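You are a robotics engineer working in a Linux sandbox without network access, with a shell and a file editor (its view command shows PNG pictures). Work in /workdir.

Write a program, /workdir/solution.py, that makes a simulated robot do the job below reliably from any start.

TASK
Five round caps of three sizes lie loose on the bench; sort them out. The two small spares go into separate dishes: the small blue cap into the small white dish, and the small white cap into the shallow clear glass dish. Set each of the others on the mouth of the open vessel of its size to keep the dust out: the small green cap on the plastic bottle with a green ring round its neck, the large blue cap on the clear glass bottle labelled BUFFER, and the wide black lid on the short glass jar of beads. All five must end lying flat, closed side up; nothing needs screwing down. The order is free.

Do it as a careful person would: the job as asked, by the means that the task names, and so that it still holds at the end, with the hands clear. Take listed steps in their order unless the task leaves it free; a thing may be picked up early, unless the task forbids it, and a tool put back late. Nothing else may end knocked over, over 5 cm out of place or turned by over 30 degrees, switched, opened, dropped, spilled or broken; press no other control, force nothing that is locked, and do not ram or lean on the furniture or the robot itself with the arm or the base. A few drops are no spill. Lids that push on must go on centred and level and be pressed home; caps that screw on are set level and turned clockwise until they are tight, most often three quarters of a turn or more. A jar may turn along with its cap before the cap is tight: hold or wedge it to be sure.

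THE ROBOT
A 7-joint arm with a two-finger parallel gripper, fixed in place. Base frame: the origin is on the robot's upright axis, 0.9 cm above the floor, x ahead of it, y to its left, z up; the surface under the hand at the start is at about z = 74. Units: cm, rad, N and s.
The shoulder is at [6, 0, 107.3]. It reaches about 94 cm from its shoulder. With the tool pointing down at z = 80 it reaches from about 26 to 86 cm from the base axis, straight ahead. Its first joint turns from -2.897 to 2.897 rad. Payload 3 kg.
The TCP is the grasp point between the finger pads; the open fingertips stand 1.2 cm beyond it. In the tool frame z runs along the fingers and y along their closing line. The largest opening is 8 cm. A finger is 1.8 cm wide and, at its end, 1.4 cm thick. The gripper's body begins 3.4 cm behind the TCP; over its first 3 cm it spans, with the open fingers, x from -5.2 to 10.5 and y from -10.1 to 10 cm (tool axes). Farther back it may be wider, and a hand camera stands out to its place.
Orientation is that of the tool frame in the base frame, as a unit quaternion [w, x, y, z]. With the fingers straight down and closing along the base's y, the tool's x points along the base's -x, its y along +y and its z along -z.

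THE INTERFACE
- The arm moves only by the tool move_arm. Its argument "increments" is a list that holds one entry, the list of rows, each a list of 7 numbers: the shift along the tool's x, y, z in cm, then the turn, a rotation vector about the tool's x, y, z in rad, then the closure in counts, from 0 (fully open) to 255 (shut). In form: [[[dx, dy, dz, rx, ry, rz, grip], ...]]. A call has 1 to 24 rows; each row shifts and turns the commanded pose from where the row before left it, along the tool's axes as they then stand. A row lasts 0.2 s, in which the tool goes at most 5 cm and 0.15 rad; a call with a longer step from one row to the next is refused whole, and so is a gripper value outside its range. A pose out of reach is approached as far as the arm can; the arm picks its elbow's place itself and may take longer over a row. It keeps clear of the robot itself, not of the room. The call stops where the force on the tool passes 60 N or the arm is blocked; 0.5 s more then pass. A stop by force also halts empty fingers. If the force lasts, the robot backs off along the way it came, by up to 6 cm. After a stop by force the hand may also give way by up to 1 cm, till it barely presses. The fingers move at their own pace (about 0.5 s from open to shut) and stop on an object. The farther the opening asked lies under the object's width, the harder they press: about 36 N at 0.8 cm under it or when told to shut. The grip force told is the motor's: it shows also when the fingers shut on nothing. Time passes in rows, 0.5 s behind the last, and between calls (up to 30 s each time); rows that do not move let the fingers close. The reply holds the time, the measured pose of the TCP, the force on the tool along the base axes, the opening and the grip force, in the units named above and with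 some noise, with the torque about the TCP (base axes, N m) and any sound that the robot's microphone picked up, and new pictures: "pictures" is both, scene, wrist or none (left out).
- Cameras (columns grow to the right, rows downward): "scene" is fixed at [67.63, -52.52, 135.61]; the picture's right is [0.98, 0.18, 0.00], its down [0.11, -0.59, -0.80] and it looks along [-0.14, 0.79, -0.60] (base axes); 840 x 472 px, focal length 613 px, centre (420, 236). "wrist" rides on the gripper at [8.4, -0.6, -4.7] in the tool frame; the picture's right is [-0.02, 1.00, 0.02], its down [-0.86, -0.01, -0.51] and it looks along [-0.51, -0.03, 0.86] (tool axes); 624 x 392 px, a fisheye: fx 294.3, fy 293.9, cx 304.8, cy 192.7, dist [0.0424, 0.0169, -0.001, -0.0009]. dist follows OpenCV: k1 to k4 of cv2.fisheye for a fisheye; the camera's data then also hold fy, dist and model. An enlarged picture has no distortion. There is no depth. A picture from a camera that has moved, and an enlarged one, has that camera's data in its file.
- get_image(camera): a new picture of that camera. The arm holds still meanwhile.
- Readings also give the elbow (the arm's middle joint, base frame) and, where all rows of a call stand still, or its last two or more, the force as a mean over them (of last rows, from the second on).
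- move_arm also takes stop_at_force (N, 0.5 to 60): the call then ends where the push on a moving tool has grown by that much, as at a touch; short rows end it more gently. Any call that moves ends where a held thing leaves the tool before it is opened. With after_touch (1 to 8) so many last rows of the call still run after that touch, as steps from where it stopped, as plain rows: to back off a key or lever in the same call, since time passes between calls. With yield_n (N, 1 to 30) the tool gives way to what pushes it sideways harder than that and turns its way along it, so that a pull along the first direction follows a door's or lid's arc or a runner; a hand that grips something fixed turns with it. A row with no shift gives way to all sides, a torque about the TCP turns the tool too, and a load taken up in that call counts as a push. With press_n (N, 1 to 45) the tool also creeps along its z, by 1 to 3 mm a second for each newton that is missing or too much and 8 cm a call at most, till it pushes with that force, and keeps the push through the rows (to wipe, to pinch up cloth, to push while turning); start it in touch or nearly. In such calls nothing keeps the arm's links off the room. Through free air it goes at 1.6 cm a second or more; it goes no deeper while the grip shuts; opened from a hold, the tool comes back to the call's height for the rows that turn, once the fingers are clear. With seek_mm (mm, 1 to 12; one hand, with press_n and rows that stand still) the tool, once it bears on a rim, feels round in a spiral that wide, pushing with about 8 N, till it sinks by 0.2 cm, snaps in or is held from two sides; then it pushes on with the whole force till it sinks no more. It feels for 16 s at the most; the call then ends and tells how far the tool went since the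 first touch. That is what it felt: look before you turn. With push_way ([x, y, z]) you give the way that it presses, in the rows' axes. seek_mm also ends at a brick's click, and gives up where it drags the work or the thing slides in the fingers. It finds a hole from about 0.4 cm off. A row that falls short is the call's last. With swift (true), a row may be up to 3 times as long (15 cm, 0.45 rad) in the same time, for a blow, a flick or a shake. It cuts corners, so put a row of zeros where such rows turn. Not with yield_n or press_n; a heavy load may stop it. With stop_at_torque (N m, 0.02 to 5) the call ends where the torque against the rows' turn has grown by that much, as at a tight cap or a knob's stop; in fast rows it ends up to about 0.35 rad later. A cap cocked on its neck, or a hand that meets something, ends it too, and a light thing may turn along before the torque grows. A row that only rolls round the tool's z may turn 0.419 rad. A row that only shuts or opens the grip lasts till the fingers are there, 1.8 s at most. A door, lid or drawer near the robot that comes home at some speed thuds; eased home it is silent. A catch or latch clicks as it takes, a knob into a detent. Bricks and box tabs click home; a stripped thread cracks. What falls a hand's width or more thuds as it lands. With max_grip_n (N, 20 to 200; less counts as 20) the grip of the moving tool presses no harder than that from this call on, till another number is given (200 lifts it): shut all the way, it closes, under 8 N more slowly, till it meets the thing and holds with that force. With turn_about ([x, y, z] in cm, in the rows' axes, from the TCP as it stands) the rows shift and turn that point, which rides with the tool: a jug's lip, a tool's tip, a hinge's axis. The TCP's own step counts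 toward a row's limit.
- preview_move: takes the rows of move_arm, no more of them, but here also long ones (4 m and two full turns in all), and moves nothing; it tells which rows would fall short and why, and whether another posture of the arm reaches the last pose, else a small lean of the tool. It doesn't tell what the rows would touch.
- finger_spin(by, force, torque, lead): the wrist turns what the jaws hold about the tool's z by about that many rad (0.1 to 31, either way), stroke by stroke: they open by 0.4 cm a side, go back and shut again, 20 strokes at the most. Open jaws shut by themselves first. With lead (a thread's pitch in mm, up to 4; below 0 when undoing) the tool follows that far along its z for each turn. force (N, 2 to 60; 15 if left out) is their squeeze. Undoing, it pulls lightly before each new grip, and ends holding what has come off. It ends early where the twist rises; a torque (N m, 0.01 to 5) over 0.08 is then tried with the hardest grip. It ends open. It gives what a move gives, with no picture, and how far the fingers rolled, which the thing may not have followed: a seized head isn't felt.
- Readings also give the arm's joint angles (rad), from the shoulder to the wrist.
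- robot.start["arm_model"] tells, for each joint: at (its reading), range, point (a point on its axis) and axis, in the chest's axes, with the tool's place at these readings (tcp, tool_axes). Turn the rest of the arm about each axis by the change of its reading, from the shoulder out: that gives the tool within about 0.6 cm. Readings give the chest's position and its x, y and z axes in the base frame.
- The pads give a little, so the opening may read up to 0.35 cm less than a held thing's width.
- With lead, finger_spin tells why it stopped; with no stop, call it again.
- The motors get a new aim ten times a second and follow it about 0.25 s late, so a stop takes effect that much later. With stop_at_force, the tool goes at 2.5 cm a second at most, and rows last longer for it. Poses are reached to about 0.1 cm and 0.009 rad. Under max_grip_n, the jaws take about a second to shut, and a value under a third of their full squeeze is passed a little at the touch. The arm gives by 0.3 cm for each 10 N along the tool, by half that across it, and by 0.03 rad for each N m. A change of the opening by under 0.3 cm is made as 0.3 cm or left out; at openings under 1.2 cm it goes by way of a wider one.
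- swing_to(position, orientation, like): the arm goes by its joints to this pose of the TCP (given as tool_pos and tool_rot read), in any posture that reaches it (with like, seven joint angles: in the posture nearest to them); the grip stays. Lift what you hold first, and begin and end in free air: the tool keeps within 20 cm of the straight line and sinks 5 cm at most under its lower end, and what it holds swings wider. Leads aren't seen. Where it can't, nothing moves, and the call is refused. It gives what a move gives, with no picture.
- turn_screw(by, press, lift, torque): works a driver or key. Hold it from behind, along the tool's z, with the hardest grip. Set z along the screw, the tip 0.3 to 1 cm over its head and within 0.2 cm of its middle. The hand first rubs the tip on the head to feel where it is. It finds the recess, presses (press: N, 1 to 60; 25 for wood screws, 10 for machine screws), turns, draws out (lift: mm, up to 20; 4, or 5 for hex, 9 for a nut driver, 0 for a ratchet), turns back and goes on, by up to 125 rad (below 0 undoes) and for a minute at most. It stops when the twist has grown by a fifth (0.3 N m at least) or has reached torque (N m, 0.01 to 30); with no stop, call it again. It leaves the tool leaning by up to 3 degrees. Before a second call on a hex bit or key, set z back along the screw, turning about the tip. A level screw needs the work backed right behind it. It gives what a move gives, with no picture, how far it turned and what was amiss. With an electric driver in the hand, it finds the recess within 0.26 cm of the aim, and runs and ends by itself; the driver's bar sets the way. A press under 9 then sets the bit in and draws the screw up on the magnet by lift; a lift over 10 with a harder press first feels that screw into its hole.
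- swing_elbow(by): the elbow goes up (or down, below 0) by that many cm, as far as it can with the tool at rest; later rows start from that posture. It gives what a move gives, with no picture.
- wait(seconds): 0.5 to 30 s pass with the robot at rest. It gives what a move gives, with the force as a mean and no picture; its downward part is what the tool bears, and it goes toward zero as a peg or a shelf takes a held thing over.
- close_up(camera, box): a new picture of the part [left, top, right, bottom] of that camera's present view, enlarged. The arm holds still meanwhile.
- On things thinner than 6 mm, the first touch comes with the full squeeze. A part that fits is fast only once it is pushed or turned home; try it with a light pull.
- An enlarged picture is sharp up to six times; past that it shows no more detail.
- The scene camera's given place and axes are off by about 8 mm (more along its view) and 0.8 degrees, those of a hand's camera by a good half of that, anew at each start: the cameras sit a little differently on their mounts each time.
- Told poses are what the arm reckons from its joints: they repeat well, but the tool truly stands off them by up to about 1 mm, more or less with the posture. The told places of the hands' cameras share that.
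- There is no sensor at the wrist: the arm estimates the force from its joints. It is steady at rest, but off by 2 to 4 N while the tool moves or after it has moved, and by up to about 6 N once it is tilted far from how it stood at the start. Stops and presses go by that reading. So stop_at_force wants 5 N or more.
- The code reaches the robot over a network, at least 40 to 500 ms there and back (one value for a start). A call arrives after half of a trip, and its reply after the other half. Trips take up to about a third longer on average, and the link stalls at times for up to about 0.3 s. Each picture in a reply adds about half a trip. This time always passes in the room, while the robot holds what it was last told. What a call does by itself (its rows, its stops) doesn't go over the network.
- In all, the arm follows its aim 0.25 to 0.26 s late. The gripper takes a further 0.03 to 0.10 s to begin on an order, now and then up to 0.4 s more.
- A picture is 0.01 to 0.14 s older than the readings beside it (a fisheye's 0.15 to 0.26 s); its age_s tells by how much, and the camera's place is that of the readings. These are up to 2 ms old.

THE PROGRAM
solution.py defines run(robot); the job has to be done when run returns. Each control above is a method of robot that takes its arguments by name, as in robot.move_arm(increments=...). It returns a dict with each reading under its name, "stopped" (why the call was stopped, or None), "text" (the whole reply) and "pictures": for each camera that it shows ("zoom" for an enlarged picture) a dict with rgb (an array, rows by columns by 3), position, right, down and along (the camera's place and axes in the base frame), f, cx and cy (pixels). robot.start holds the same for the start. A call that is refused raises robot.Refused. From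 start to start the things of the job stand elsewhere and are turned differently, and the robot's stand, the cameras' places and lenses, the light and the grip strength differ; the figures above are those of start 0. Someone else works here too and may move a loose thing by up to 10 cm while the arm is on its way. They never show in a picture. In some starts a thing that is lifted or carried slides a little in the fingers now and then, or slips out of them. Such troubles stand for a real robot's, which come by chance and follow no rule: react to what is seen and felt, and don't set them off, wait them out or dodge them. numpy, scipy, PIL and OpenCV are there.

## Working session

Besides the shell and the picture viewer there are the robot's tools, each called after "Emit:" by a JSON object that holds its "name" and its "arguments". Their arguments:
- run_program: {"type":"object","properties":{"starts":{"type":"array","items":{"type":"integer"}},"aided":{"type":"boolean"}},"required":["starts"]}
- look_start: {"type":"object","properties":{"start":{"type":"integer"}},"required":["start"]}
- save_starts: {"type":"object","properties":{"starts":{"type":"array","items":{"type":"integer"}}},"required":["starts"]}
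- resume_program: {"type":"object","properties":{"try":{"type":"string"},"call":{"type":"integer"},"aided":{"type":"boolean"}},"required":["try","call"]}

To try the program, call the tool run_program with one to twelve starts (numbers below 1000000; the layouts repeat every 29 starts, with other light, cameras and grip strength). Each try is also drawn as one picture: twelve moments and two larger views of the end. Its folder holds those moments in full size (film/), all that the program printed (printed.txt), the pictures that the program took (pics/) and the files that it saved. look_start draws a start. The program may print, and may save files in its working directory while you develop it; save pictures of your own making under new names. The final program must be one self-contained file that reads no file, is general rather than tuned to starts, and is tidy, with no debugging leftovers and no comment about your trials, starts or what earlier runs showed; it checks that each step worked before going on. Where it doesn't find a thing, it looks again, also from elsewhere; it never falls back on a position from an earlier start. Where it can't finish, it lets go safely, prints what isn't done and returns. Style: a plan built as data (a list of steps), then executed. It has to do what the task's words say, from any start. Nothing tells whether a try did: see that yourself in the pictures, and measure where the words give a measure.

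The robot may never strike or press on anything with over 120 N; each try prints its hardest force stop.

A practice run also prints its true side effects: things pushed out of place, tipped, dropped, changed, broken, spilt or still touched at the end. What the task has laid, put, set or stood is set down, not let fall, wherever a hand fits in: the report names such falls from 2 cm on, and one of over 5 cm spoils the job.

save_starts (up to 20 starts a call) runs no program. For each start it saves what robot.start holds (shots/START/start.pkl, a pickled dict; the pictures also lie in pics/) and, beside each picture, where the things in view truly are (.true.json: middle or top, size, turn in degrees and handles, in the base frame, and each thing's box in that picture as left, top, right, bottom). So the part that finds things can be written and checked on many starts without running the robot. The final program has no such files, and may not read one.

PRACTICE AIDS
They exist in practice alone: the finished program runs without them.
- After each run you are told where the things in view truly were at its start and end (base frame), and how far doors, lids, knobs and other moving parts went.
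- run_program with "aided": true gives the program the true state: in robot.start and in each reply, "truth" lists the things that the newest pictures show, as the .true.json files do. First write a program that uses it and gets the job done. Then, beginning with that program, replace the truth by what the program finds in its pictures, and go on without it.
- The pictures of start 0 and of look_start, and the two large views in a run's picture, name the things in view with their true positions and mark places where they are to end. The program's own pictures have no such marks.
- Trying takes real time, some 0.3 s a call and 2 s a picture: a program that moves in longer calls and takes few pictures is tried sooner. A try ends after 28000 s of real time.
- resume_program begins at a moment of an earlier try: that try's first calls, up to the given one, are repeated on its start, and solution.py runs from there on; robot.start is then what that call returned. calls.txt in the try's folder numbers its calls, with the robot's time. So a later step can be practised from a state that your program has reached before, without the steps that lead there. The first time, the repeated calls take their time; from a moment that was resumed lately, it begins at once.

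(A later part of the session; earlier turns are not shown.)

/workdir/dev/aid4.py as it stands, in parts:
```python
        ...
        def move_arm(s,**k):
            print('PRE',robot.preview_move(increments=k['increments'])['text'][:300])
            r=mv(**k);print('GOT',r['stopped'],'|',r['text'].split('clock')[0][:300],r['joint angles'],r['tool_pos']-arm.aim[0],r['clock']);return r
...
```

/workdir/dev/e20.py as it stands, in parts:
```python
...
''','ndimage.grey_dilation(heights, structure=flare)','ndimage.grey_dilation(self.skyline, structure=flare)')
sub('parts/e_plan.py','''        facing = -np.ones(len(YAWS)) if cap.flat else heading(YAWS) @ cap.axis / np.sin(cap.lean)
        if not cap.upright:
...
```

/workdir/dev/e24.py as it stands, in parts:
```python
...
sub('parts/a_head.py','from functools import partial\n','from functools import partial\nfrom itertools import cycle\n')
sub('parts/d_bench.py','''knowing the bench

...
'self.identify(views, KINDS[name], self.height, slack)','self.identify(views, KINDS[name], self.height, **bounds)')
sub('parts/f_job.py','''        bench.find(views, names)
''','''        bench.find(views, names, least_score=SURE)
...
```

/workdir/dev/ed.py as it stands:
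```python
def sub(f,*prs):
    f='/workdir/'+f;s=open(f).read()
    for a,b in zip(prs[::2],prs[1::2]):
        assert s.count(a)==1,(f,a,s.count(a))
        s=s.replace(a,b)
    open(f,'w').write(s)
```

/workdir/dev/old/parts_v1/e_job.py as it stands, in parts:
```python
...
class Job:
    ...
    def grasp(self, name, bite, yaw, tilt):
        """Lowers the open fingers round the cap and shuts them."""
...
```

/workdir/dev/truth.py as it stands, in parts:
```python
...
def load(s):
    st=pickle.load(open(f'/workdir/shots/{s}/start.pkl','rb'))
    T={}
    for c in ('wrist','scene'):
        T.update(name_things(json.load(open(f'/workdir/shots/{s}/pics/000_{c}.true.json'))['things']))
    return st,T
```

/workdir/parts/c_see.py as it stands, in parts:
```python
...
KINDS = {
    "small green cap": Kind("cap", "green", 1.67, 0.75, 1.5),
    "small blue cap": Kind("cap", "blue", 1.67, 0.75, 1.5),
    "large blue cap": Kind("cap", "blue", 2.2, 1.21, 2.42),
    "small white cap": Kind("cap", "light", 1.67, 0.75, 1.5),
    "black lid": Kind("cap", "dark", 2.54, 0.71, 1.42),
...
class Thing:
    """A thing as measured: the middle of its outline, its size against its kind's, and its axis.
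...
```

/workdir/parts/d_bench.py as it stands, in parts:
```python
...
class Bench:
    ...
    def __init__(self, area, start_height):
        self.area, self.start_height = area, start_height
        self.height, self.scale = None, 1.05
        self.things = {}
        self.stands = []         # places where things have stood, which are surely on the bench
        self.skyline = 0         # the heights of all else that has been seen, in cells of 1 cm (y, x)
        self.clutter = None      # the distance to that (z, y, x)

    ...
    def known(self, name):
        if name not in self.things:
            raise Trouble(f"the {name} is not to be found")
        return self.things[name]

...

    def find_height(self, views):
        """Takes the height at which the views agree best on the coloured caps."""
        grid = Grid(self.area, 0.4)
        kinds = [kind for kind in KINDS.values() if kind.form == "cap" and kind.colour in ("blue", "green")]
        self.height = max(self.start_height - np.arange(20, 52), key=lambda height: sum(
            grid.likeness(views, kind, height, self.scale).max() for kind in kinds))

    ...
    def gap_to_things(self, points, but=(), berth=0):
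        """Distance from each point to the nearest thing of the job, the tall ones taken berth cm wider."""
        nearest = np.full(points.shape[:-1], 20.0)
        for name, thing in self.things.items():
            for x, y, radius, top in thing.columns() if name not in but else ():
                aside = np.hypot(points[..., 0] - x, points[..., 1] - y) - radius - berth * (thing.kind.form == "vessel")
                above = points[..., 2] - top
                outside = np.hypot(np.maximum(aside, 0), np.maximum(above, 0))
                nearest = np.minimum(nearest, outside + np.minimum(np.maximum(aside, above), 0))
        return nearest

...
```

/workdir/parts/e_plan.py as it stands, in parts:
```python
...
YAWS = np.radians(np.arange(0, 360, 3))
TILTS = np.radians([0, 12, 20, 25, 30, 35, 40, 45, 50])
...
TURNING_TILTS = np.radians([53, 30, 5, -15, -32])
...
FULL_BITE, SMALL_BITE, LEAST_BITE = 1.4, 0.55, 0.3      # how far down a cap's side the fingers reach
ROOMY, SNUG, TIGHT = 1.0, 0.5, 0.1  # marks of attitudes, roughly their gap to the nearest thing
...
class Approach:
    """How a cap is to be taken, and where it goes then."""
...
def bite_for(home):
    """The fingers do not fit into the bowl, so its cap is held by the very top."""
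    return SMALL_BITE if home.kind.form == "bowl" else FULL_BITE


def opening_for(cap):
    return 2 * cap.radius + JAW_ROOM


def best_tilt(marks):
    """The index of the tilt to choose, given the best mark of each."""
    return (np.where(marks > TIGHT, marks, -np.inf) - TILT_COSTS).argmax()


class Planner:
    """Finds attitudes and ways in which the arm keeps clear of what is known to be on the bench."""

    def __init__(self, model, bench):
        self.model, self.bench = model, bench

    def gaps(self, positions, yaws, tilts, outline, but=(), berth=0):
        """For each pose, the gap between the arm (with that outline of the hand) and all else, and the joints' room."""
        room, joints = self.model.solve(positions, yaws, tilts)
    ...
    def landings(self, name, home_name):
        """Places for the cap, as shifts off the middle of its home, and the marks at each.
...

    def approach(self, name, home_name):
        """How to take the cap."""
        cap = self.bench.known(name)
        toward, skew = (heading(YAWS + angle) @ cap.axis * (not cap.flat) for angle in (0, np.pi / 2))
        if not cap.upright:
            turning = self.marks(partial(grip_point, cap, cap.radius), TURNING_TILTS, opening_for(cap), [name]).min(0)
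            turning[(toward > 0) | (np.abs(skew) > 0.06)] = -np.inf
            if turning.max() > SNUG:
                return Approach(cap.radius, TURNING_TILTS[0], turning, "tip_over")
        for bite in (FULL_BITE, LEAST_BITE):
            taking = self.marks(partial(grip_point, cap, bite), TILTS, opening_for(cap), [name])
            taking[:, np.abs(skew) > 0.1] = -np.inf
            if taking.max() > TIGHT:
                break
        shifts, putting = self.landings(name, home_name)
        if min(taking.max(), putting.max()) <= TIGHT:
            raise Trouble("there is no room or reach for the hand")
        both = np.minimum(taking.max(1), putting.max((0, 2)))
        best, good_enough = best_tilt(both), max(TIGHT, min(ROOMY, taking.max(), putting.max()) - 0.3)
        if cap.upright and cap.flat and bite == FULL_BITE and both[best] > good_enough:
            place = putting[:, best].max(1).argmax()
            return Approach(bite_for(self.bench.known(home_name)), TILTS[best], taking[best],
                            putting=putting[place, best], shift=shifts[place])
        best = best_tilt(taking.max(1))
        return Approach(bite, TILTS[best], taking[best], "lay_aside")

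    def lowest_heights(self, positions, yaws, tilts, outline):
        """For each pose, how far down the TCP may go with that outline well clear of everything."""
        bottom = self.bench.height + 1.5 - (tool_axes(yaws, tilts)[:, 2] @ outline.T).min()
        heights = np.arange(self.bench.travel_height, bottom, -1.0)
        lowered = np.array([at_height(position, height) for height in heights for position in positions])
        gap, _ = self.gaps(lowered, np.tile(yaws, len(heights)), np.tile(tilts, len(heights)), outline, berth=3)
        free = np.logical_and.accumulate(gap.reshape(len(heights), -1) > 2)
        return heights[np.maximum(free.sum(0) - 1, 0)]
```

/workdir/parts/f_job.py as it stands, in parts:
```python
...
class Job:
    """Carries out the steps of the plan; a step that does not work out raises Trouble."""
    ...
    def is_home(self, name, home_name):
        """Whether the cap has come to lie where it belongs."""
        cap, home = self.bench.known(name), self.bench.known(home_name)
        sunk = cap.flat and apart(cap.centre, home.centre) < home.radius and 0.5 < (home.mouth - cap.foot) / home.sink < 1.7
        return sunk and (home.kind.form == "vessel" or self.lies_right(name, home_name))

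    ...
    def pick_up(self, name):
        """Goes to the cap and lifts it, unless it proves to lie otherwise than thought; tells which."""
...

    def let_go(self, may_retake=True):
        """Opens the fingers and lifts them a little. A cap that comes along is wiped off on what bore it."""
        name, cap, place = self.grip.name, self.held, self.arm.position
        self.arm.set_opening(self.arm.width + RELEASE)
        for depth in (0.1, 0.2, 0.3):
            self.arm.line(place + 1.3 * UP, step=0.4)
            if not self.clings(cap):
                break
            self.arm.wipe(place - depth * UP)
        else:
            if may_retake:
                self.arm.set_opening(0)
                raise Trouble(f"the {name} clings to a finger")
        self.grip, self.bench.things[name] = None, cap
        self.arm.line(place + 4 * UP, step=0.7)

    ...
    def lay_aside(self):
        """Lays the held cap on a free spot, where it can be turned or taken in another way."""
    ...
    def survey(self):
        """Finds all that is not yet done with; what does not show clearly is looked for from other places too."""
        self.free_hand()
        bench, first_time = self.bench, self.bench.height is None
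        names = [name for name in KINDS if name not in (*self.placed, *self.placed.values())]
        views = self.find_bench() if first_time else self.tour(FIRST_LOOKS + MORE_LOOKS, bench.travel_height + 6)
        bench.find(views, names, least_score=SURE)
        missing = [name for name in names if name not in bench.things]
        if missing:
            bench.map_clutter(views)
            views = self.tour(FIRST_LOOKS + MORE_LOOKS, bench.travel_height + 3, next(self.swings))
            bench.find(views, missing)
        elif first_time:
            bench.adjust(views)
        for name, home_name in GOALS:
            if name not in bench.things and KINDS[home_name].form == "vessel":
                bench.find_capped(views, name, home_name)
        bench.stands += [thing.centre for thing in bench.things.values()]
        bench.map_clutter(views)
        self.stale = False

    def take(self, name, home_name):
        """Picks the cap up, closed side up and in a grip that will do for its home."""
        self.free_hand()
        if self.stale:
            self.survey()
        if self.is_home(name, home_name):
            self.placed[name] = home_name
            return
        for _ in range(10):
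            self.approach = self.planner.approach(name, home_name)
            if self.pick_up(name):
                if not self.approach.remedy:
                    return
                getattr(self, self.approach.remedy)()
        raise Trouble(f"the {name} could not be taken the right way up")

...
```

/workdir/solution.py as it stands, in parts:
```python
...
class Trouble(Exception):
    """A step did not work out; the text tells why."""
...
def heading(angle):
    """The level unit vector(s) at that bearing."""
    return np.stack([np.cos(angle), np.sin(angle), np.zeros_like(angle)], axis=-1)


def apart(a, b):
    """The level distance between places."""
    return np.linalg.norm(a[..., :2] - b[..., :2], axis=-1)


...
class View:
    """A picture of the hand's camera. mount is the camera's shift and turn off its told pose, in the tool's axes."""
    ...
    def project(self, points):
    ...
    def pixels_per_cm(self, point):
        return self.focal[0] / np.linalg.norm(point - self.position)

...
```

View /workdir/dev/m1.png

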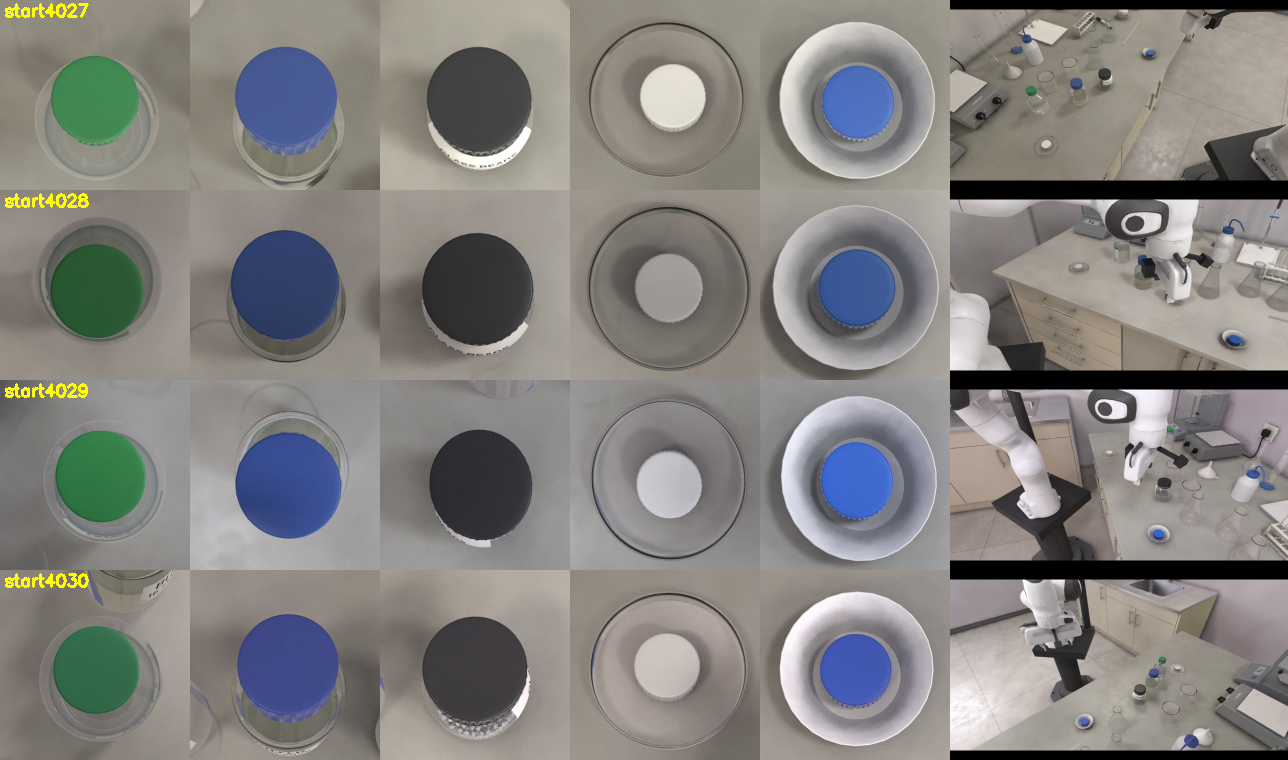

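```bash
cd /workdir && cat > dev/crop4023.py <<'E'
import sys, json, glob, numpy as np
sys.path.insert(0,'/workdir')
from PIL import Image
import solution as S
P=np.array([64.2,8.5,75.5])
out=[]
for f in sorted(glob.glob('runs/027_start4023/pics/[123][0-9][0-9]_wrist.json')):
    n=int(f.split('/')[-1][:3])
    if n<149: continue
    d=json.load(open(f)); im=Image.open(f[:-4]+'png').convert('RGB'); d['rgb']=np.array(im)
    v=S.View(d,np.eye(3),np.zeros(6))
    p=v.project(P); k=v.pixels_per_cm(P)
    if 40<p[0]<580 and 40<p[1]<300: out.append((k,n,im.crop((int(p[0]-7*k),int(p[1]-7*k),int(p[0]+7*k),int(p[1]+7*k))).resize((320,320),Image.LANCZOS)))
out.sort(key=lambda t:-t[0])
m=Image.new('RGB',(1280,640))
for i,(k,n,im) in enumerate(out[:8]): m.paste(im,((i%4)*320,(i//4)*320)); print(n,k)
m.save('dev/m2.png')
E
python3 dev/crop4023.py; cat dev/tail.py; cat build.sh; cat dev/ed.py
```

```text
242 9.05818038761689
289 9.000291200687046
149 8.709571740468737
197 8.639181967080601
202 7.571610039499088
293 7.387616752595124
154 7.369632435018509
246 7.211799991313665


# ======== development wrapper
import pickle as _pk, contextlib as _cl, time as _tm, traceback as _tb
_N=dict(zip(('green','blue','large','white','lid','dish','petri','sample','buffer','jar'),KINDS));_n={v:k for k,v in _N.items()}
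_T={};_LOG=[];_S={}
def _name(things,T):
    caps=[t for t in things if t['name']=='bottle cap']
    for t in things:
        n=t['name']
        if 'size' not in t: continue
        if n=='bottle cap':
            if len(caps)==3: n=['blue','white','green'][[id(c) for c in caps].index(id(t))]
            else:
                j=_S.get('job');P={k:np.array(T[k]['centre']) for k in('blue','white','green') if k in T}
                if j and j.grip and _n[j.grip.name] in P:P[_n[j.grip.name]]=j.arm.position
                if not P:continue
                n=min(P,key=lambda k:np.linalg.norm(P[k]-t['centre']))
        n={'weighing dish':'dish','petri dish':'petri','sample bottle':'sample','cap':'large','lab bottle':'buffer','jar lid':'lid','bead jar':'jar'}.get(n,n)
        if n not in _N: n+=str(np.round(t['centre'][:2]))
        if n in T and np.linalg.norm(np.array(T[n]['centre'])-t['centre'])>.6 and abs(T[n]['centre'][2]-t['centre'][2])<.2 and not(_S.get('job') and _S['job'].grip and _n[_S['job'].grip.name]==n):print('   TRUTH MOVED',n,T[n]['centre'],t['centre'],t['tilt'])
        T[n]=t
def _err(name,t):
    o=f'{_n[name]} {t.centre} s={t.scale:.3f} lean={np.degrees(t.lean):.1f}'
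    if _n[name] in _T:
        u=_T[_n[name]];o+=f" err {t.centre[:2]-u['centre'][:2]} z {(t.centre[2]-u['centre'][2]) if t.kind.form=='cap' else t.mouth-u['foot_top_z'][1]:.2f} tilt {u['tilt']}"
    return o
class _Robot:
    def __init__(s,r):s.r=r;s.start=r.start;s.Refused=r.Refused;s.last=r.start;s.keep(r.start);s.n=0
    def keep(s,r):
        if 'tool_pos' in r:s.last=r
        _name(r.get('truth') or [],_T)
        for c,P in (r.get('pictures') or {}).items():
            P=dict(P);P['rgb']=cv2.imencode('.png',P['rgb'])[1];j=_S.get('job')
            _LOG.append(dict(tag=_S.get('tag','start'),cam=c,pic=P,T=dict(_T),tool=tool_frame(s.last),width=s.last['width'],mount=j.eye.mount.copy() if j else np.zeros(6)))
    def __getattr__(s,k):
        def f(**a):
            r=getattr(s.r,k)(**a);s.keep(r);s.n+=1
            if k=='preview_move' and 'fall short' in r['text']:print('   PREVIEW',r['text'][:200])
            if r.get('stopped'):print('   STOP',r['stopped'][:110],r['tool_pos'],r['ft_force'],r['width'])
            return r
        return f
def _trace(name,after=None):
    f=getattr(Job,name)
    def g(self,*a,**k):
        old=_S.get('tag');_S['tag']=name+' '+' '.join(_n[x] for x in a if isinstance(x,str));_S['job']=self
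        if after is None:print(_S['tag'],'| t=%.0f call %d pic %d'%(self.arm.reply['clock'],self.arm.robot.n,len(_LOG)),flush=True)
        try:r=f(self,*a,**k)
        finally:_S['tag']=old
        if after:print('  ',name,after(self,a,r),flush=True)
        return r
    setattr(Job,name,g)
for _k in('take','put','confirm','lay_aside','tip_over','withdraw'):_trace(_k)
_trace('survey',lambda j,a,r:f"mount {j.eye.mount[:3]} {np.degrees(j.eye.mount[3:])} bench {j.bench.height:.2f} scale {j.bench.scale:.3f} missing {[n for n in KINDS if n not in j.bench.things]}\n      "+'\n      '.join(_err(n,t) for n,t in j.bench.things.items()))
_trace('pinpoint',lambda j,a,r:_err(a[0],r)+f' sup {np.array([find_edges(v,r,.12).support(r) for v in a[1]])} pic {len(_LOG)-1}'+(f' hollow {hollowness(a[1][-1],r):.2f}' if r.kind.form=='cap' else ''))
_trace('check_grip',lambda j,a,r:_err(j.grip.name,j.held)+f' local {(j.held.centre-j.arm.position)@j.arm.axes} w {j.arm.width} sup {_S.get("sup"):.2f} pic {len(_LOG)-1}')
_ap=Planner.approach
def _appr(s,*a):
    t=_tm.process_time();r=_ap(s,*a);print(f'   approach bite {r.bite:.2f} tilt {np.degrees(r.tilt):.0f} mark {r.taking.max():.2f} {r.remedy} shift {r.shift} cpu {_tm.process_time()-t:.0f}');return r
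Planner.approach=_appr
_tr=Job.travel
def _travel(s,route):
    if s.grip and len(route)>8:h=np.array([p[2] for p,_ in route])-s.bench.height;print(f'   carry rows {len(h)} mean {h.mean():.1f} max {h.max():.1f}')
    _tr(s,route)
Job.travel=_travel
_trace('go_over',lambda j,a,r:f'roll {j.model.roll(j.model.polar(j.arm.position)[0],r):.2f} tilt {np.degrees(a[1]):.0f} mark {a[2].max():.2f}')
_trace('clings',lambda j,a,r:f'{r} sup {_S["sup"]:.2f} truth '+str({k:v for k,v in _T.get(_n[j.grip.name],{}).items() if k in('centre','tilt')}))
_trace('let_go',lambda j,a,r:f'at {j.arm.position}')
_fd=Arm.feel_down
def _feel(s,d):
    z=s.position[2];r=_fd(s,d);print('   feel',r,'%.2f'%(z-s.position[2]-.45));return r
Arm.feel_down=_feel
_fit=fit
def fit(*a,**k):
    r=_fit(*a,**k);_S['sup']=r[1];return r
_bf=best_fit
def best_fit(g,v,*d):
    r=_bf(g,v,*d);_S['sup']=r[1]
    if _S['tag'].startswith(('confirm','take')):print('   best_fit',r[0].centre-g[0].centre,'lean %.1f sup %.2f hollow %.2f'%(np.degrees(r[0].lean),r[1],hollowness(v[0],r[0])))
    return r
_run=run
def run(robot):
    np.set_printoptions(precision=2,suppress=True,linewidth=200)
    with open('out.txt','w') as f,_cl.redirect_stdout(f):
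        try:_run(_Robot(robot))
        except Exception:_tb.print_exc(file=f)
        finally:_pk.dump(_LOG,open('log.pkl','wb'))
    L=open('out.txt').read().splitlines()
    print('\n'.join([l[:150] for l in L if l.startswith('Step')][:6]+L[-1:]))
#!/bin/bash
cd /workdir; cat parts/*.py "$@" > solution.py; python3 -c "import solution" ; rm -rf __pycache__
def sub(f,*prs):
    f='/workdir/'+f;s=open(f).read()
    for a,b in zip(prs[::2],prs[1::2]):
        assert s.count(a)==1,(f,a,s.count(a))
        s=s.replace(a,b)
    open(f,'w').write(s)
```

View /workdir/dev/m2.png

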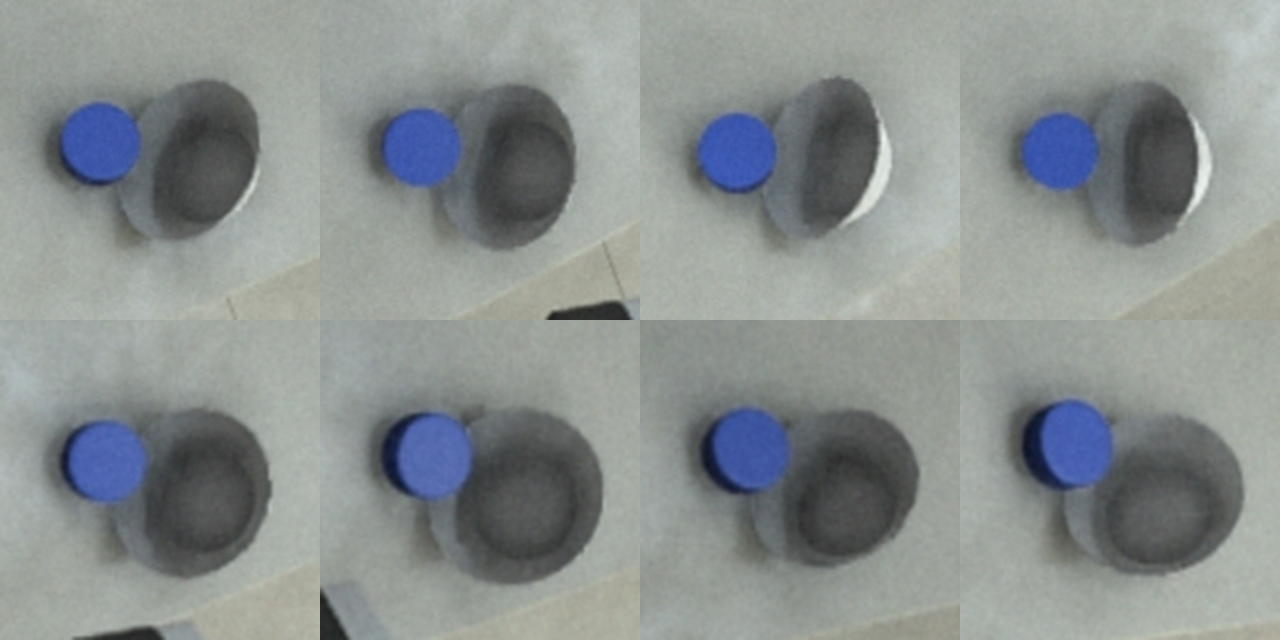

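```bash
cd /workdir && python3 - <<'E'
import sys; sys.path.insert(0,'dev')
from ed import sub
sub('parts/d_bench.py',
'''        self.stands = []         # places''','''        self.homes = {}          # the dishes and vessels as last surveyed, also those that have gone from sight
        self.stands = []         # places''',
'''    def find_height(self, views):''','''    def may_hide(self, name, home_name):
        """Whether the cap lies where its home has gone from sight, so that it may cover that or weigh its rim down."""
        if home_name in self.things or home_name not in self.homes:
            return False
        cap, home = self.known(name), self.homes[home_name]
        return apart(cap.centre, home.centre) < home.radius + 2.5 * cap.radius

    def note_places(self):
        self.stands += [thing.centre for thing in self.things.values()]
        self.homes.update({name: thing for name, thing in self.things.items() if thing.kind.form != "cap"})

    def find_height(self, views):''',
'''        for name, thing in self.things.items():
            for x, y, radius, top''','''        for name, thing in {**self.homes, **self.things}.items():
            for x, y, radius, top''')
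s=open('parts/e_plan.py').read()
a=s.index('    def approach(self, name, home_name):'); b=s.index('    def lowest_heights')
s=s[:a]+'''    def grips(self, name, but):
        """How far down the fingers can take the cap, and the marks of the attitudes for that."""
        cap = self.bench.known(name)
        for bite in (FULL_BITE, LEAST_BITE):
            marks = self.marks(partial(grip_point, cap, bite), TILTS, opening_for(cap), but)
            marks[:, np.abs(lean_toward(cap, YAWS + np.pi / 2)) > 0.1] = -np.inf
            if marks.max() > TIGHT:
                return bite, marks
        raise Trouble(f"there is no room or reach for the hand at the {name}")

    def approach(self, name, home_name):
        """How to take the cap."""
        cap = self.bench.known(name)
        if self.bench.may_hide(name, home_name):
            return to_lay_aside(*self.grips(name, [name, home_name]))
        if not cap.upright:
            turning = self.marks(partial(grip_point, cap, cap.radius), TURNING_TILTS, opening_for(cap), [name]).min(0)
            turning[(lean_toward(cap, YAWS) > 0) | (np.abs(lean_toward(cap, YAWS + np.pi / 2)) > 0.06)] = -np.inf
            if turning.max() > SNUG:
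                return Approach(cap.radius, TURNING_TILTS[0], turning, "tip_over")
        bite, taking = self.grips(name, [name])
        shifts, putting = self.landings(name, home_name)
        if putting.max() <= TIGHT:
            raise Trouble(f"there is no room or reach for the hand at the {home_name}")
        both = np.minimum(taking.max(1), putting.max((0, 2)))
        best, good_enough = best_tilt(both), max(TIGHT, min(ROOMY, taking.max(), putting.max()) - 0.3)
        if cap.upright and cap.flat and bite == FULL_BITE and both[best] > good_enough:
            place = putting[:, best].max(1).argmax()
            return Approach(bite_for(self.bench.known(home_name)), TILTS[best], taking[best],
                            putting=putting[place, best], shift=shifts[place])
        return to_lay_aside(bite, taking)

'''+s[b:]
s=s.replace('''class Planner:''','''def lean_toward(cap, bearings):
    """How much of a leaning cap's axis points to each bearing."""
    return heading(bearings) @ cap.axis * (not cap.flat)


def to_lay_aside(bite, marks):
    best = best_tilt(marks.max(1))
    return Approach(bite, TILTS[best], marks[best], "lay_aside")


class Planner:''')
open('parts/e_plan.py','w').write(s)
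sub('parts/f_job.py',
'''        bench.stands += [thing.centre for thing in bench.things.values()]
''','''        bench.note_places()
''',
'''    def let_go(self, may_retake=True):''','''    def grasp(self, name, home_name):
        """Lifts the cap in the grip that is planned for it, planning anew if it lies otherwise than thought."""
        for _ in range(4):
            self.approach = self.planner.approach(name, home_name)
            if self.pick_up(name):
                return
        raise Trouble(f"it is not clear how the {name} lies")

    def let_go(self, may_retake=True):''',
'''        if self.is_home(name, home_name):
            self.placed''','''        if self.bench.may_hide(name, home_name):
            self.grasp(name, home_name)
            self.lay_aside()
            self.survey()
        if self.is_home(name, home_name):
            self.placed''',
'''        for _ in range(10):
            self.approach = self.planner.approach(name, home_name)
            if self.pick_up(name):
                if not self.approach.remedy:
                    return
                getattr(self, self.approach.remedy)()
''','''        for _ in range(8):
            self.grasp(name, home_name)
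            if not self.approach.remedy:
                return
            getattr(self, self.approach.remedy)()
''')
E
./build.sh && diff dev/old/solution_v5.py solution.py | head -150; ./build.sh dev/tail.py; cat dev/g.sh dev/v.sh; ls runs | grep -v '^0\(0\|1\)' | head -40
```

```text
761a762
>         self.homes = {}          # the dishes and vessels as last surveyed, also those that have gone from sight
780a782,792
>     def may_hide(self, name, home_name):
>         """Whether the cap lies where its home has gone from sight, so that it may cover that or weigh its rim down."""
>         if home_name in self.things or home_name not in self.homes:
>             return False
>         cap, home = self.known(name), self.homes[home_name]
>         return apart(cap.centre, home.centre) < home.radius + 2.5 * cap.radius
> 
>     def note_places(self):
>         self.stands += [thing.centre for thing in self.things.values()]
>         self.homes.update({name: thing for name, thing in self.things.items() if thing.kind.form != "cap"})
> 
865c877
<         for name, thing in self.things.items():
---
>         for name, thing in {**self.homes, **self.things}.items():
932a945,954
> def lean_toward(cap, bearings):
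>     """How much of a leaning cap's axis points to each bearing."""
>     return heading(bearings) @ cap.axis * (not cap.flat)
> 
> 
> def to_lay_aside(bite, marks):
>     best = best_tilt(marks.max(1))
>     return Approach(bite, TILTS[best], marks[best], "lay_aside")
> 
> 
982a1005,1014
>     def grips(self, name, but):
>         """How far down the fingers can take the cap, and the marks of the attitudes for that."""
>         cap = self.bench.known(name)
>         for bite in (FULL_BITE, LEAST_BITE):
>             marks = self.marks(partial(grip_point, cap, bite), TILTS, opening_for(cap), but)
>             marks[:, np.abs(lean_toward(cap, YAWS + np.pi / 2)) > 0.1] = -np.inf
>             if marks.max() > TIGHT:
>                 return bite, marks
>         raise Trouble(f"there is no room or reach for the hand at the {name}")
> 
986c1018,1019
<         toward, skew = (heading(YAWS + angle) @ cap.axis * (not cap.flat) for angle in (0, np.pi / 2))
---
>         if self.bench.may_hide(name, home_name):
>             return to_lay_aside(*self.grips(name, [name, home_name]))
989c1022
<             turning[(toward > 0) | (np.abs(skew) > 0.06)] = -np.inf
---
>             turning[(lean_toward(cap, YAWS) > 0) | (np.abs(lean_toward(cap, YAWS + np.pi / 2)) > 0.06)] = -np.inf
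992,996c1025
<         for bite in (FULL_BITE, LEAST_BITE):
<             taking = self.marks(partial(grip_point, cap, bite), TILTS, opening_for(cap), [name])
<             taking[:, np.abs(skew) > 0.1] = -np.inf
<             if taking.max() > TIGHT:
<                 break
---
>         bite, taking = self.grips(name, [name])
998,999c1027,1028
<         if min(taking.max(), putting.max()) <= TIGHT:
<             raise Trouble("there is no room or reach for the hand")
---
>         if putting.max() <= TIGHT:
>             raise Trouble(f"there is no room or reach for the hand at the {home_name}")
1006,1007c1035
<         best = best_tilt(taking.max(1))
<         return Approach(bite, TILTS[best], taking[best], "lay_aside")
---
>         return to_lay_aside(bite, taking)
1243a1272,1279
>     def grasp(self, name, home_name):
>         """Lifts the cap in the grip that is planned for it, planning anew if it lies otherwise than thought."""
>         for _ in range(4):
>             self.approach = self.planner.approach(name, home_name)
>             if self.pick_up(name):
>                 return
>         raise Trouble(f"it is not clear how the {name} lies")
> 
1346c1382
<         bench.stands += [thing.centre for thing in bench.things.values()]
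---
>         bench.note_places()
1354a1391,1394
>         if self.bench.may_hide(name, home_name):
>             self.grasp(name, home_name)
>             self.lay_aside()
>             self.survey()
1358,1363c1398,1402
<         for _ in range(10):
<             self.approach = self.planner.approach(name, home_name)
<             if self.pick_up(name):
<                 if not self.approach.remedy:
<                     return
<                 getattr(self, self.approach.remedy)()
---
>         for _ in range(8):
>             self.grasp(name, home_name)
>             if not self.approach.remedy:
>                 return
>             getattr(self, self.approach.remedy)()
#!/bin/bash
# lines of a run's log that concern one cap: g.sh RUN cap [maxlines]
awk -v c=$2 '/^(take|put|confirm)/{on=($2==c)} /^withdraw/{on=0} /^      /{if($1==c)print;next} /survey mount/{sub(/mount.*missing/,"missing");print;next} on' /workdir/runs/$1/out.txt | grep -vE "carry rows|let_go|clings False|go_over|^put|^confirm" | sed -e 's/the force on the tool changed by as much as was asked; the commanded pose now lies on the ro*/force/; s/ *cpu.*//; s/  */ /g' | cut -c1-140 | head -${3:-40}
#!/bin/bash
# compact view of a run's log
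grep -v "^      " /workdir/runs/$1/out.txt | sed -e 's/the force on the tool changed by as much as was asked; the commanded pose now lies on the ro/force/; s/; the commanded pose is now the measured one//' | cut -c1-${2:-170}
020_start11
020_start21
020_start22
020_start23
020_start26
020_start28
021_start2003
021_start2005
021_start2006
021_start2007
021_start2008
021_start2009
023_start3016
023_start3019
023_start3025
023_start3026
023_start3029
023_start3031
025_start4003
025_start4014
025_start4016
025_start4018
025_start4019
025_start4020
025_start4021
025_start4022
027_start4009
027_start4013
027_start4023
027_start4024
027_start4025
027_start4026
027_start4027
027_start4028
027_start4029
027_start4030
```

Emit:
{"name": "run_program", "arguments": {"starts": [4023]}}

```text
start 4023: the program ran to its end; ended at 955 s after 563 calls; force stops 0; side effects: none; picture: runs/028_start4023/film.png
truly, at the start (base frame, cm): bottle cap middle [56.2, 29.9, 74.7], turned -93.0 degrees; weighing dish middle [64.2, 5.9, 75.0], turned -136.0 degrees; bottle cap middle [28.1, 53.6, 74.7], turned -20.0 degrees; petri dish middle [9.5, 79.8, 74.6], turned -36.0 degrees; bottle cap middle [38.7, 53.0, 74.7], turned -71.0 degrees; sample bottle middle [32.2, 75.9, 81.2], turned 36.0 degrees; cap middle [37.9, 38.3, 75.1], turned -86.0 degrees; lab bottle middle [48.5, 55.0, 80.2], turned -76.0 degrees; jar lid middle [46.7, 42.9, 74.6], turned -10.0 degrees; bead jar middle [64.8, 28.6, 78.2], turned 113.0 degrees
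truly, at the end (base frame, cm): bottle cap middle [64.1, 5.3, 75.0], turned -114.0 degrees; weighing dish middle [64.2, 5.8, 75.0], turned -136.0 degrees; bottle cap middle [9.4, 79.9, 75.0], turned 13.0 degrees; petri dish middle [9.5, 79.9, 74.6], turned -36.0 degrees; bottle cap middle [32.4, 75.8, 88.4], turned -38.0 degrees; sample bottle middle [32.4, 75.8, 81.2], turned 36.0 degrees; cap middle [48.5, 55.2, 86.2], turned -127.0 degrees; lab bottle middle [48.5, 55.2, 80.2], turned -76.0 degrees; jar lid middle [64.8, 28.7, 82.4], turned 51.0 degrees; bead jar middle [64.8, 28.7, 78.2], turned 113.0 degrees; stirring rod middle [84.3, 13.1, 74.2], turned -49.0 degrees; conical flask middle [84.7, 25.2, 80.9], turned -72.0 degrees
truly, parts that move: top bench drawer slides from 0 (shut) to 438 (open) mm: 0 at the start, 0 to 0 on the way, 0 at the end; stirrer plate stir dial turns from 0 (shut) to 180 (open) degrees: 0 at the start, 0 to 0 on the way, 0 at the end; stirrer plate heat dial turns from 270 (shut) to 0 (open) degrees: 270 at the start, 270 to 270 on the way, 270 at the end; dial turns from 0 (shut) to 355 (open) degrees: 0 at the start, 0 to 0 on the way, 0 at the end; second bench drawer slides from 0 (shut) to 438 (open) mm: 0 at the start, 0 to 0 on the way, 0 at the end; third bench drawer slides from 0 (shut) to 438 (open) mm: 0 at the start, 0 to 0 on the way, 0 at the end; left glassware cupboard door turns from 0 (shut) to 108 (open) degrees: 0 at the start, 0 to 0 on the way, 0 at the end; lab balance tare button slides from 0 (shut) to 2 (open) mm: -0 at the start, -0 to -0 on the way, -0 at the end
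Step 'put small white cap' failed: stopped in row 9: the held thing left the tool; the commanded pose is now the measured one
All five caps are sorted.
```

```bash
cd /workdir && cat > dev/tail_resume.py <<'E'

_run2=run
_init=Job.__init__
def _init2(s,r):
    _init(s,r)
    s.bench.homes['white dish']=Thing(KINDS['white dish'],np.array([64.2,5.9,76.0]),1.0)
Job.__init__=_init2
GOALS=GOALS[:1]
class _R0:
    def __init__(s,r):
        s.r=r;s.Refused=r.Refused
        print(list(r.start), list(r.start.get('pictures') or {}))
        s.start={**r.start,**r.move_arm(increments=[[[0,0,0,0,0,0,0]]],pictures='both')}
    def __getattr__(s,k):return getattr(s.r,k)
MOST_ROUNDS=2
def run(robot):_run2(_R0(robot))
E
./build.sh dev/tail.py dev/tail_resume.py; dev/g.sh 028_start4023 white 50
```

```text
 survey missing []
 white [28.09 53.56 74.58] s=0.976 lean=0.0
take white petri | t=224 call 129 pic 34
 approach bite 1.40 tilt 20 mark 1.64 None shift [0. 0. 0.]
 pinpoint white [28.06 53.54 74.59] s=0.984 lean=0.0 sup [1.] pic 35 hollow 0.38
 pinpoint white [28.05 53.53 74.5 ] s=0.987 lean=0.0 sup [1. 0.91] pic 36 hollow 0.31
 check_grip white [28.04 53.48 76.55] s=0.987 lean=0.1 local [-0.15 -0.01 0.97] w 3.2 sup 0.97 pic 37
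 STOP stopped in row 9: the held thing left the tool; the commanded pose is now the measured one [20.69, 61.2, 77.86] [0.7, 0.9, -0.1] 0.8
Step 'put small white cap' failed: stopped in row 9: the held thing left the tool; the commanded pose is now the measured one
 survey missing []
 white [24.48 58.22 74.57] s=0.978 lean=0.0
 survey missing []
 white [24.47 58.24 74.6 ] s=0.975 lean=0.0
take white petri | t=833 call 505 pic 120
 approach bite 1.40 tilt 20 mark 1.64 None shift [0. 0. 0.]
 pinpoint white [24.5 58.23 74.6 ] s=0.983 lean=0.0 sup [0.99] pic 121 hollow 0.22
 pinpoint white [24.5 58.23 74.5 ] s=0.987 lean=0.0 sup [0.97 0.91] pic 122 hollow 0.27
 check_grip white [24.51 58.23 76.45] s=0.987 lean=0.0 local [-0.18 0.02 1.04] w 3.2 sup 0.99 pic 123
 pinpoint petri [ 9.56 79.84 75. ] s=0.959 lean=0.0 sup [1.] pic 125
 pinpoint petri [ 9.56 79.85 75.01] s=0.958 lean=0.0 sup [1. 0.77] pic 126
 check_grip white [ 9.65 79.78 77.29] s=0.987 lean=0.2 local [-0.27 0.05 1.02] w 3.2 sup 0.99 pic 127
 STOP stopped in row 14: force [9.61, 79.85, 75.88] [-1.4, 0.2, 2.0] 3.2
 feel True 1.02
 best_fit [-0.04 0.08 -0.08] lean 1.2 sup 1.00 hollow 0.32
```

Emit:
{"name": "resume_program", "arguments": {"try": "027_start4023", "call": 121, "aided": true}}

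```text
start 4023: the program ran to its end; ended at 910 s after 417 calls; force stops 0; side effects: none; picture: runs/029_start4023/film.png
truly, at the start (base frame, cm): bottle cap middle [56.2, 29.9, 74.7], turned -93.0 degrees; weighing dish middle [64.2, 5.9, 75.0], turned -136.0 degrees; bottle cap middle [28.1, 53.6, 74.7], turned -20.0 degrees; petri dish middle [9.5, 79.8, 74.6], turned -36.0 degrees; bottle cap middle [38.7, 53.0, 74.7], turned -71.0 degrees; sample bottle middle [32.2, 75.9, 81.2], turned 36.0 degrees; cap middle [37.9, 38.3, 75.1], turned -86.0 degrees; lab bottle middle [48.5, 55.0, 80.2], turned -76.0 degrees; jar lid middle [46.7, 42.9, 74.6], turned -10.0 degrees; bead jar middle [64.8, 28.6, 78.2], turned 113.0 degrees
truly, at the end (base frame, cm): bottle cap middle [63.3, 4.7, 75.0], turned -122.0 degrees; weighing dish middle [63.6, 5.2, 75.0], turned -139.0 degrees; petri dish middle [9.5, 79.8, 74.6], turned -36.0 degrees; sample bottle middle [32.2, 75.9, 81.2], turned 36.0 degrees; lab bottle middle [48.5, 55.0, 80.2], turned -76.0 degrees; bead jar middle [64.8, 28.6, 78.2], turned 113.0 degrees; stirring rod middle [84.3, 13.1, 74.2], turned -49.0 degrees
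truly, parts that move: top bench drawer slides from 0 (shut) to 438 (open) mm: 0 at the start, 0 to 0 on the way, 0 at the end; stirrer plate stir dial turns from 0 (shut) to 180 (open) degrees: 0 at the start, 0 to 0 on the way, 0 at the end; stirrer plate heat dial turns from 270 (shut) to 0 (open) degrees: 270 at the start, 270 to 270 on the way, 270 at the end; dial turns from 0 (shut) to 355 (open) degrees: 0 at the start, 0 to 0 on the way, 0 at the end; left glassware cupboard door turns from 0 (shut) to 108 (open) degrees: 0 at the start, 0 to 0 on the way, 0 at the end; right glassware cupboard door turns from 0 (shut) to 108 (open) degrees: 0 at the start, 0 to 0 on the way, 0 at the end
['stopped', 'text', 'clock', 'tool_pos', 'tool_rot', 'ft_force', 'torque', 'width', 'grip_force', 'joint angles', 'elbow', 'chest position', 'chest axes', 'taken', 'truth', 'pictures', 'arm_model'] ['wrist']
All five caps are sorted.
```

```bash
cd /workdir && dev/v.sh 029_start4023 | head -50; python3 - <<'E'
from PIL import Image
import glob
fs=sorted(glob.glob('/workdir/runs/029_start4023/pics/*_zoom.png'),key=lambda f:int(f.split('/')[-1].split('_')[0]))[-15:]
m=Image.new('RGB',(1250,750))
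for i,f in enumerate(fs):
    im=Image.open(f).convert('RGB'); im.thumbnail((250,250)); m.paste(im,((i%5)*250,(i//5)*250))
m.save('/workdir/dev/m2.png'); print([f.split('/')[-1] for f in fs])
E
```

```text
   survey mount [-0.27  0.32 -0.18] [ 0.17  0.18 -0.12] bench 73.93 scale 0.973 missing ['white dish']
take blue dish | t=496 call 171 pic 45
   approach bite 1.40 tilt 20 mark 0.60 lay_aside shift None cpu 1
   go_over roll -1.08 tilt 20 mark 0.60
   pinpoint blue [64.12 10.95 74.95] s=0.969 lean=0.0 err [0.02 0.05] z 0.05 tilt 9 sup [1.] pic 46 hollow 0.28
   pinpoint blue [64.12 10.95 74.77] s=0.976 lean=0.0 err [0.02 0.05] z -0.13 tilt 9 sup [0.96 0.51] pic 47 hollow 0.93
   check_grip blue [64.12 10.95 76.65] s=0.976 lean=0.0 err [0.02 0.05] z -0.15 tilt 8 local [-0.21  0.03  1.13] w 3.2 sup 0.93 pic 48
lay_aside  | t=535 call 189 pic 49
   carry rows 15 mean 8.5 max 9.9
   go_over roll -1.16 tilt 20 mark 1.64
   check_grip blue [47.61 29.16 76.11] s=0.976 lean=0.4 err [ 0.01 -0.04] z -0.19 tilt 9 local [-0.23  0.03  1.14] w 3.2 sup 0.95 pic 50
   STOP stopped in row 11: the force on the tool changed by as much as was asked; the commanded pose now lies on the r [47.56, 29.33, 75.82] [-0.3, -1.0, 0.6] 3.2
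   feel True 0.99
   clings False sup 0.40 truth {'centre': [47.6, 29.2, 74.7], 'tilt': 0}
   let_go at [47.56 29.35 79.93]
   survey mount [-0.27  0.32 -0.18] [ 0.17  0.18 -0.12] bench 73.93 scale 0.973 missing []
   approach bite 0.55 tilt 20 mark 1.63 None shift [0. 0. 0.] cpu 2
   go_over roll 1.08 tilt 20 mark 1.63
   pinpoint blue [47.68 29.1  74.73] s=0.979 lean=0.0 err [ 0.08 -0.1 ] z 0.03 tilt 0 sup [1.] pic 95 hollow 0.39
   pinpoint blue [47.68 29.1  74.63] s=0.983 lean=0.0 err [ 0.08 -0.1 ] z -0.07 tilt 0 sup [1.   0.99] pic 96 hollow 0.57
   check_grip blue [47.61 29.12 76.66] s=0.983 lean=0.0 err [ 0.11 -0.08] z -0.04 tilt 0 local [-0.26  0.05  1.25] w 3.2 sup 1.00 pic 97
put blue dish | t=870 call 392 pic 98
   carry rows 18 mean 7.8 max 8.9
   go_over roll 0.94 tilt 20 mark 1.61
   pinpoint dish [63.6   5.09 75.92] s=0.981 lean=0.0 err [-0.   -0.11] z -0.08 tilt 0 sup [0.99] pic 99
   pinpoint dish [63.59  5.09 75.98] s=0.976 lean=0.0 err [-0.01 -0.11] z -0.03 tilt 0 sup [0.99 0.93] pic 100
   check_grip blue [63.63  5.08 79.74] s=0.983 lean=0.4 err [ 0.03 -0.12] z -0.06 tilt 0 local [-0.25  0.03  1.29] w 3.2 sup 1.00 pic 101
   clings False sup 0.05 truth {'centre': [63.3, 4.7, 75.0], 'tilt': 0}
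   let_go at [63.66  4.94 81.78]
confirm blue dish | t=903 call 412 pic 103
   best_fit [-0.29 -0.45 -0.15] lean 1.1 sup 0.99 hollow 0.38
withdraw  | t=906 call 415 pic 104
All five caps are sorted.
['343_zoom.png', '348_zoom.png', '354_zoom.png', '363_zoom.png', '368_zoom.png', '555_zoom.png', '560_zoom.png', '566_zoom.png', '573_zoom.png', '577_zoom.png', '579_zoom.png', '585_zoom.png', '590_zoom.png']
```

View /workdir/dev/m2.png

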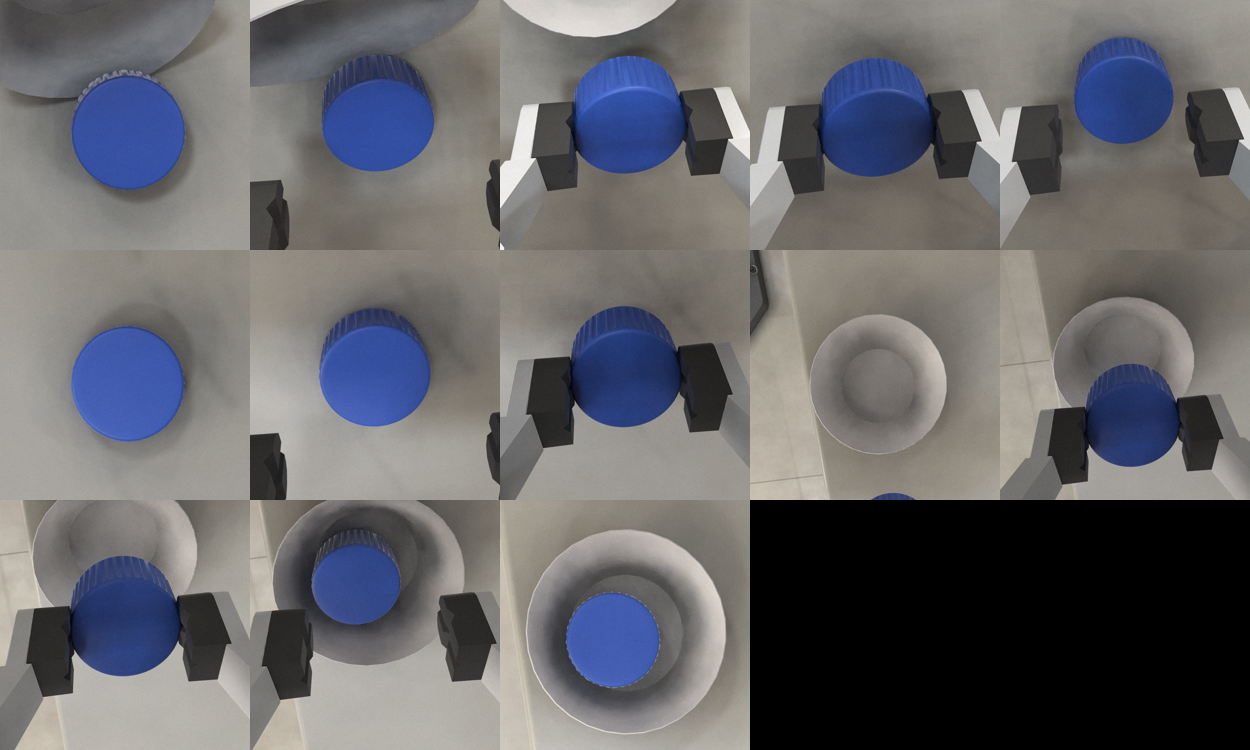

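```bash
cd /workdir && python3 - <<'E'
import sys; sys.path.insert(0,'dev')
from ed import sub
sub('parts/e_plan.py','''def to_lay_aside(bite, marks):
''','''def to_lay_aside(bite, marks):
    """The best approach for taking a cap to a free spot."""
''')
E
./build.sh; cp solution.py dev/old/solution_v6.py; md5sum solution.py; wc -l solution.py; python3 -m pyflakes solution.py 2>&1 | head; grep -nE "open\(|pickle|truth|print\(" solution.py; python3 -c "print(5017%29)"
```

```text
5f90ea870a32f2fe60a53c61473ab15d  solution.py
1475 solution.py
python3.13: No module named pyflakes
1462:            print(f"Step '{' '.join((action, *goal[:1]))}' failed: {trouble}")
1473:            print("All five caps are sorted.")
1475:    print("Not done: " + "; ".join(f"the {cap} is not on or in the {home}" for cap, home in goals))
0
```

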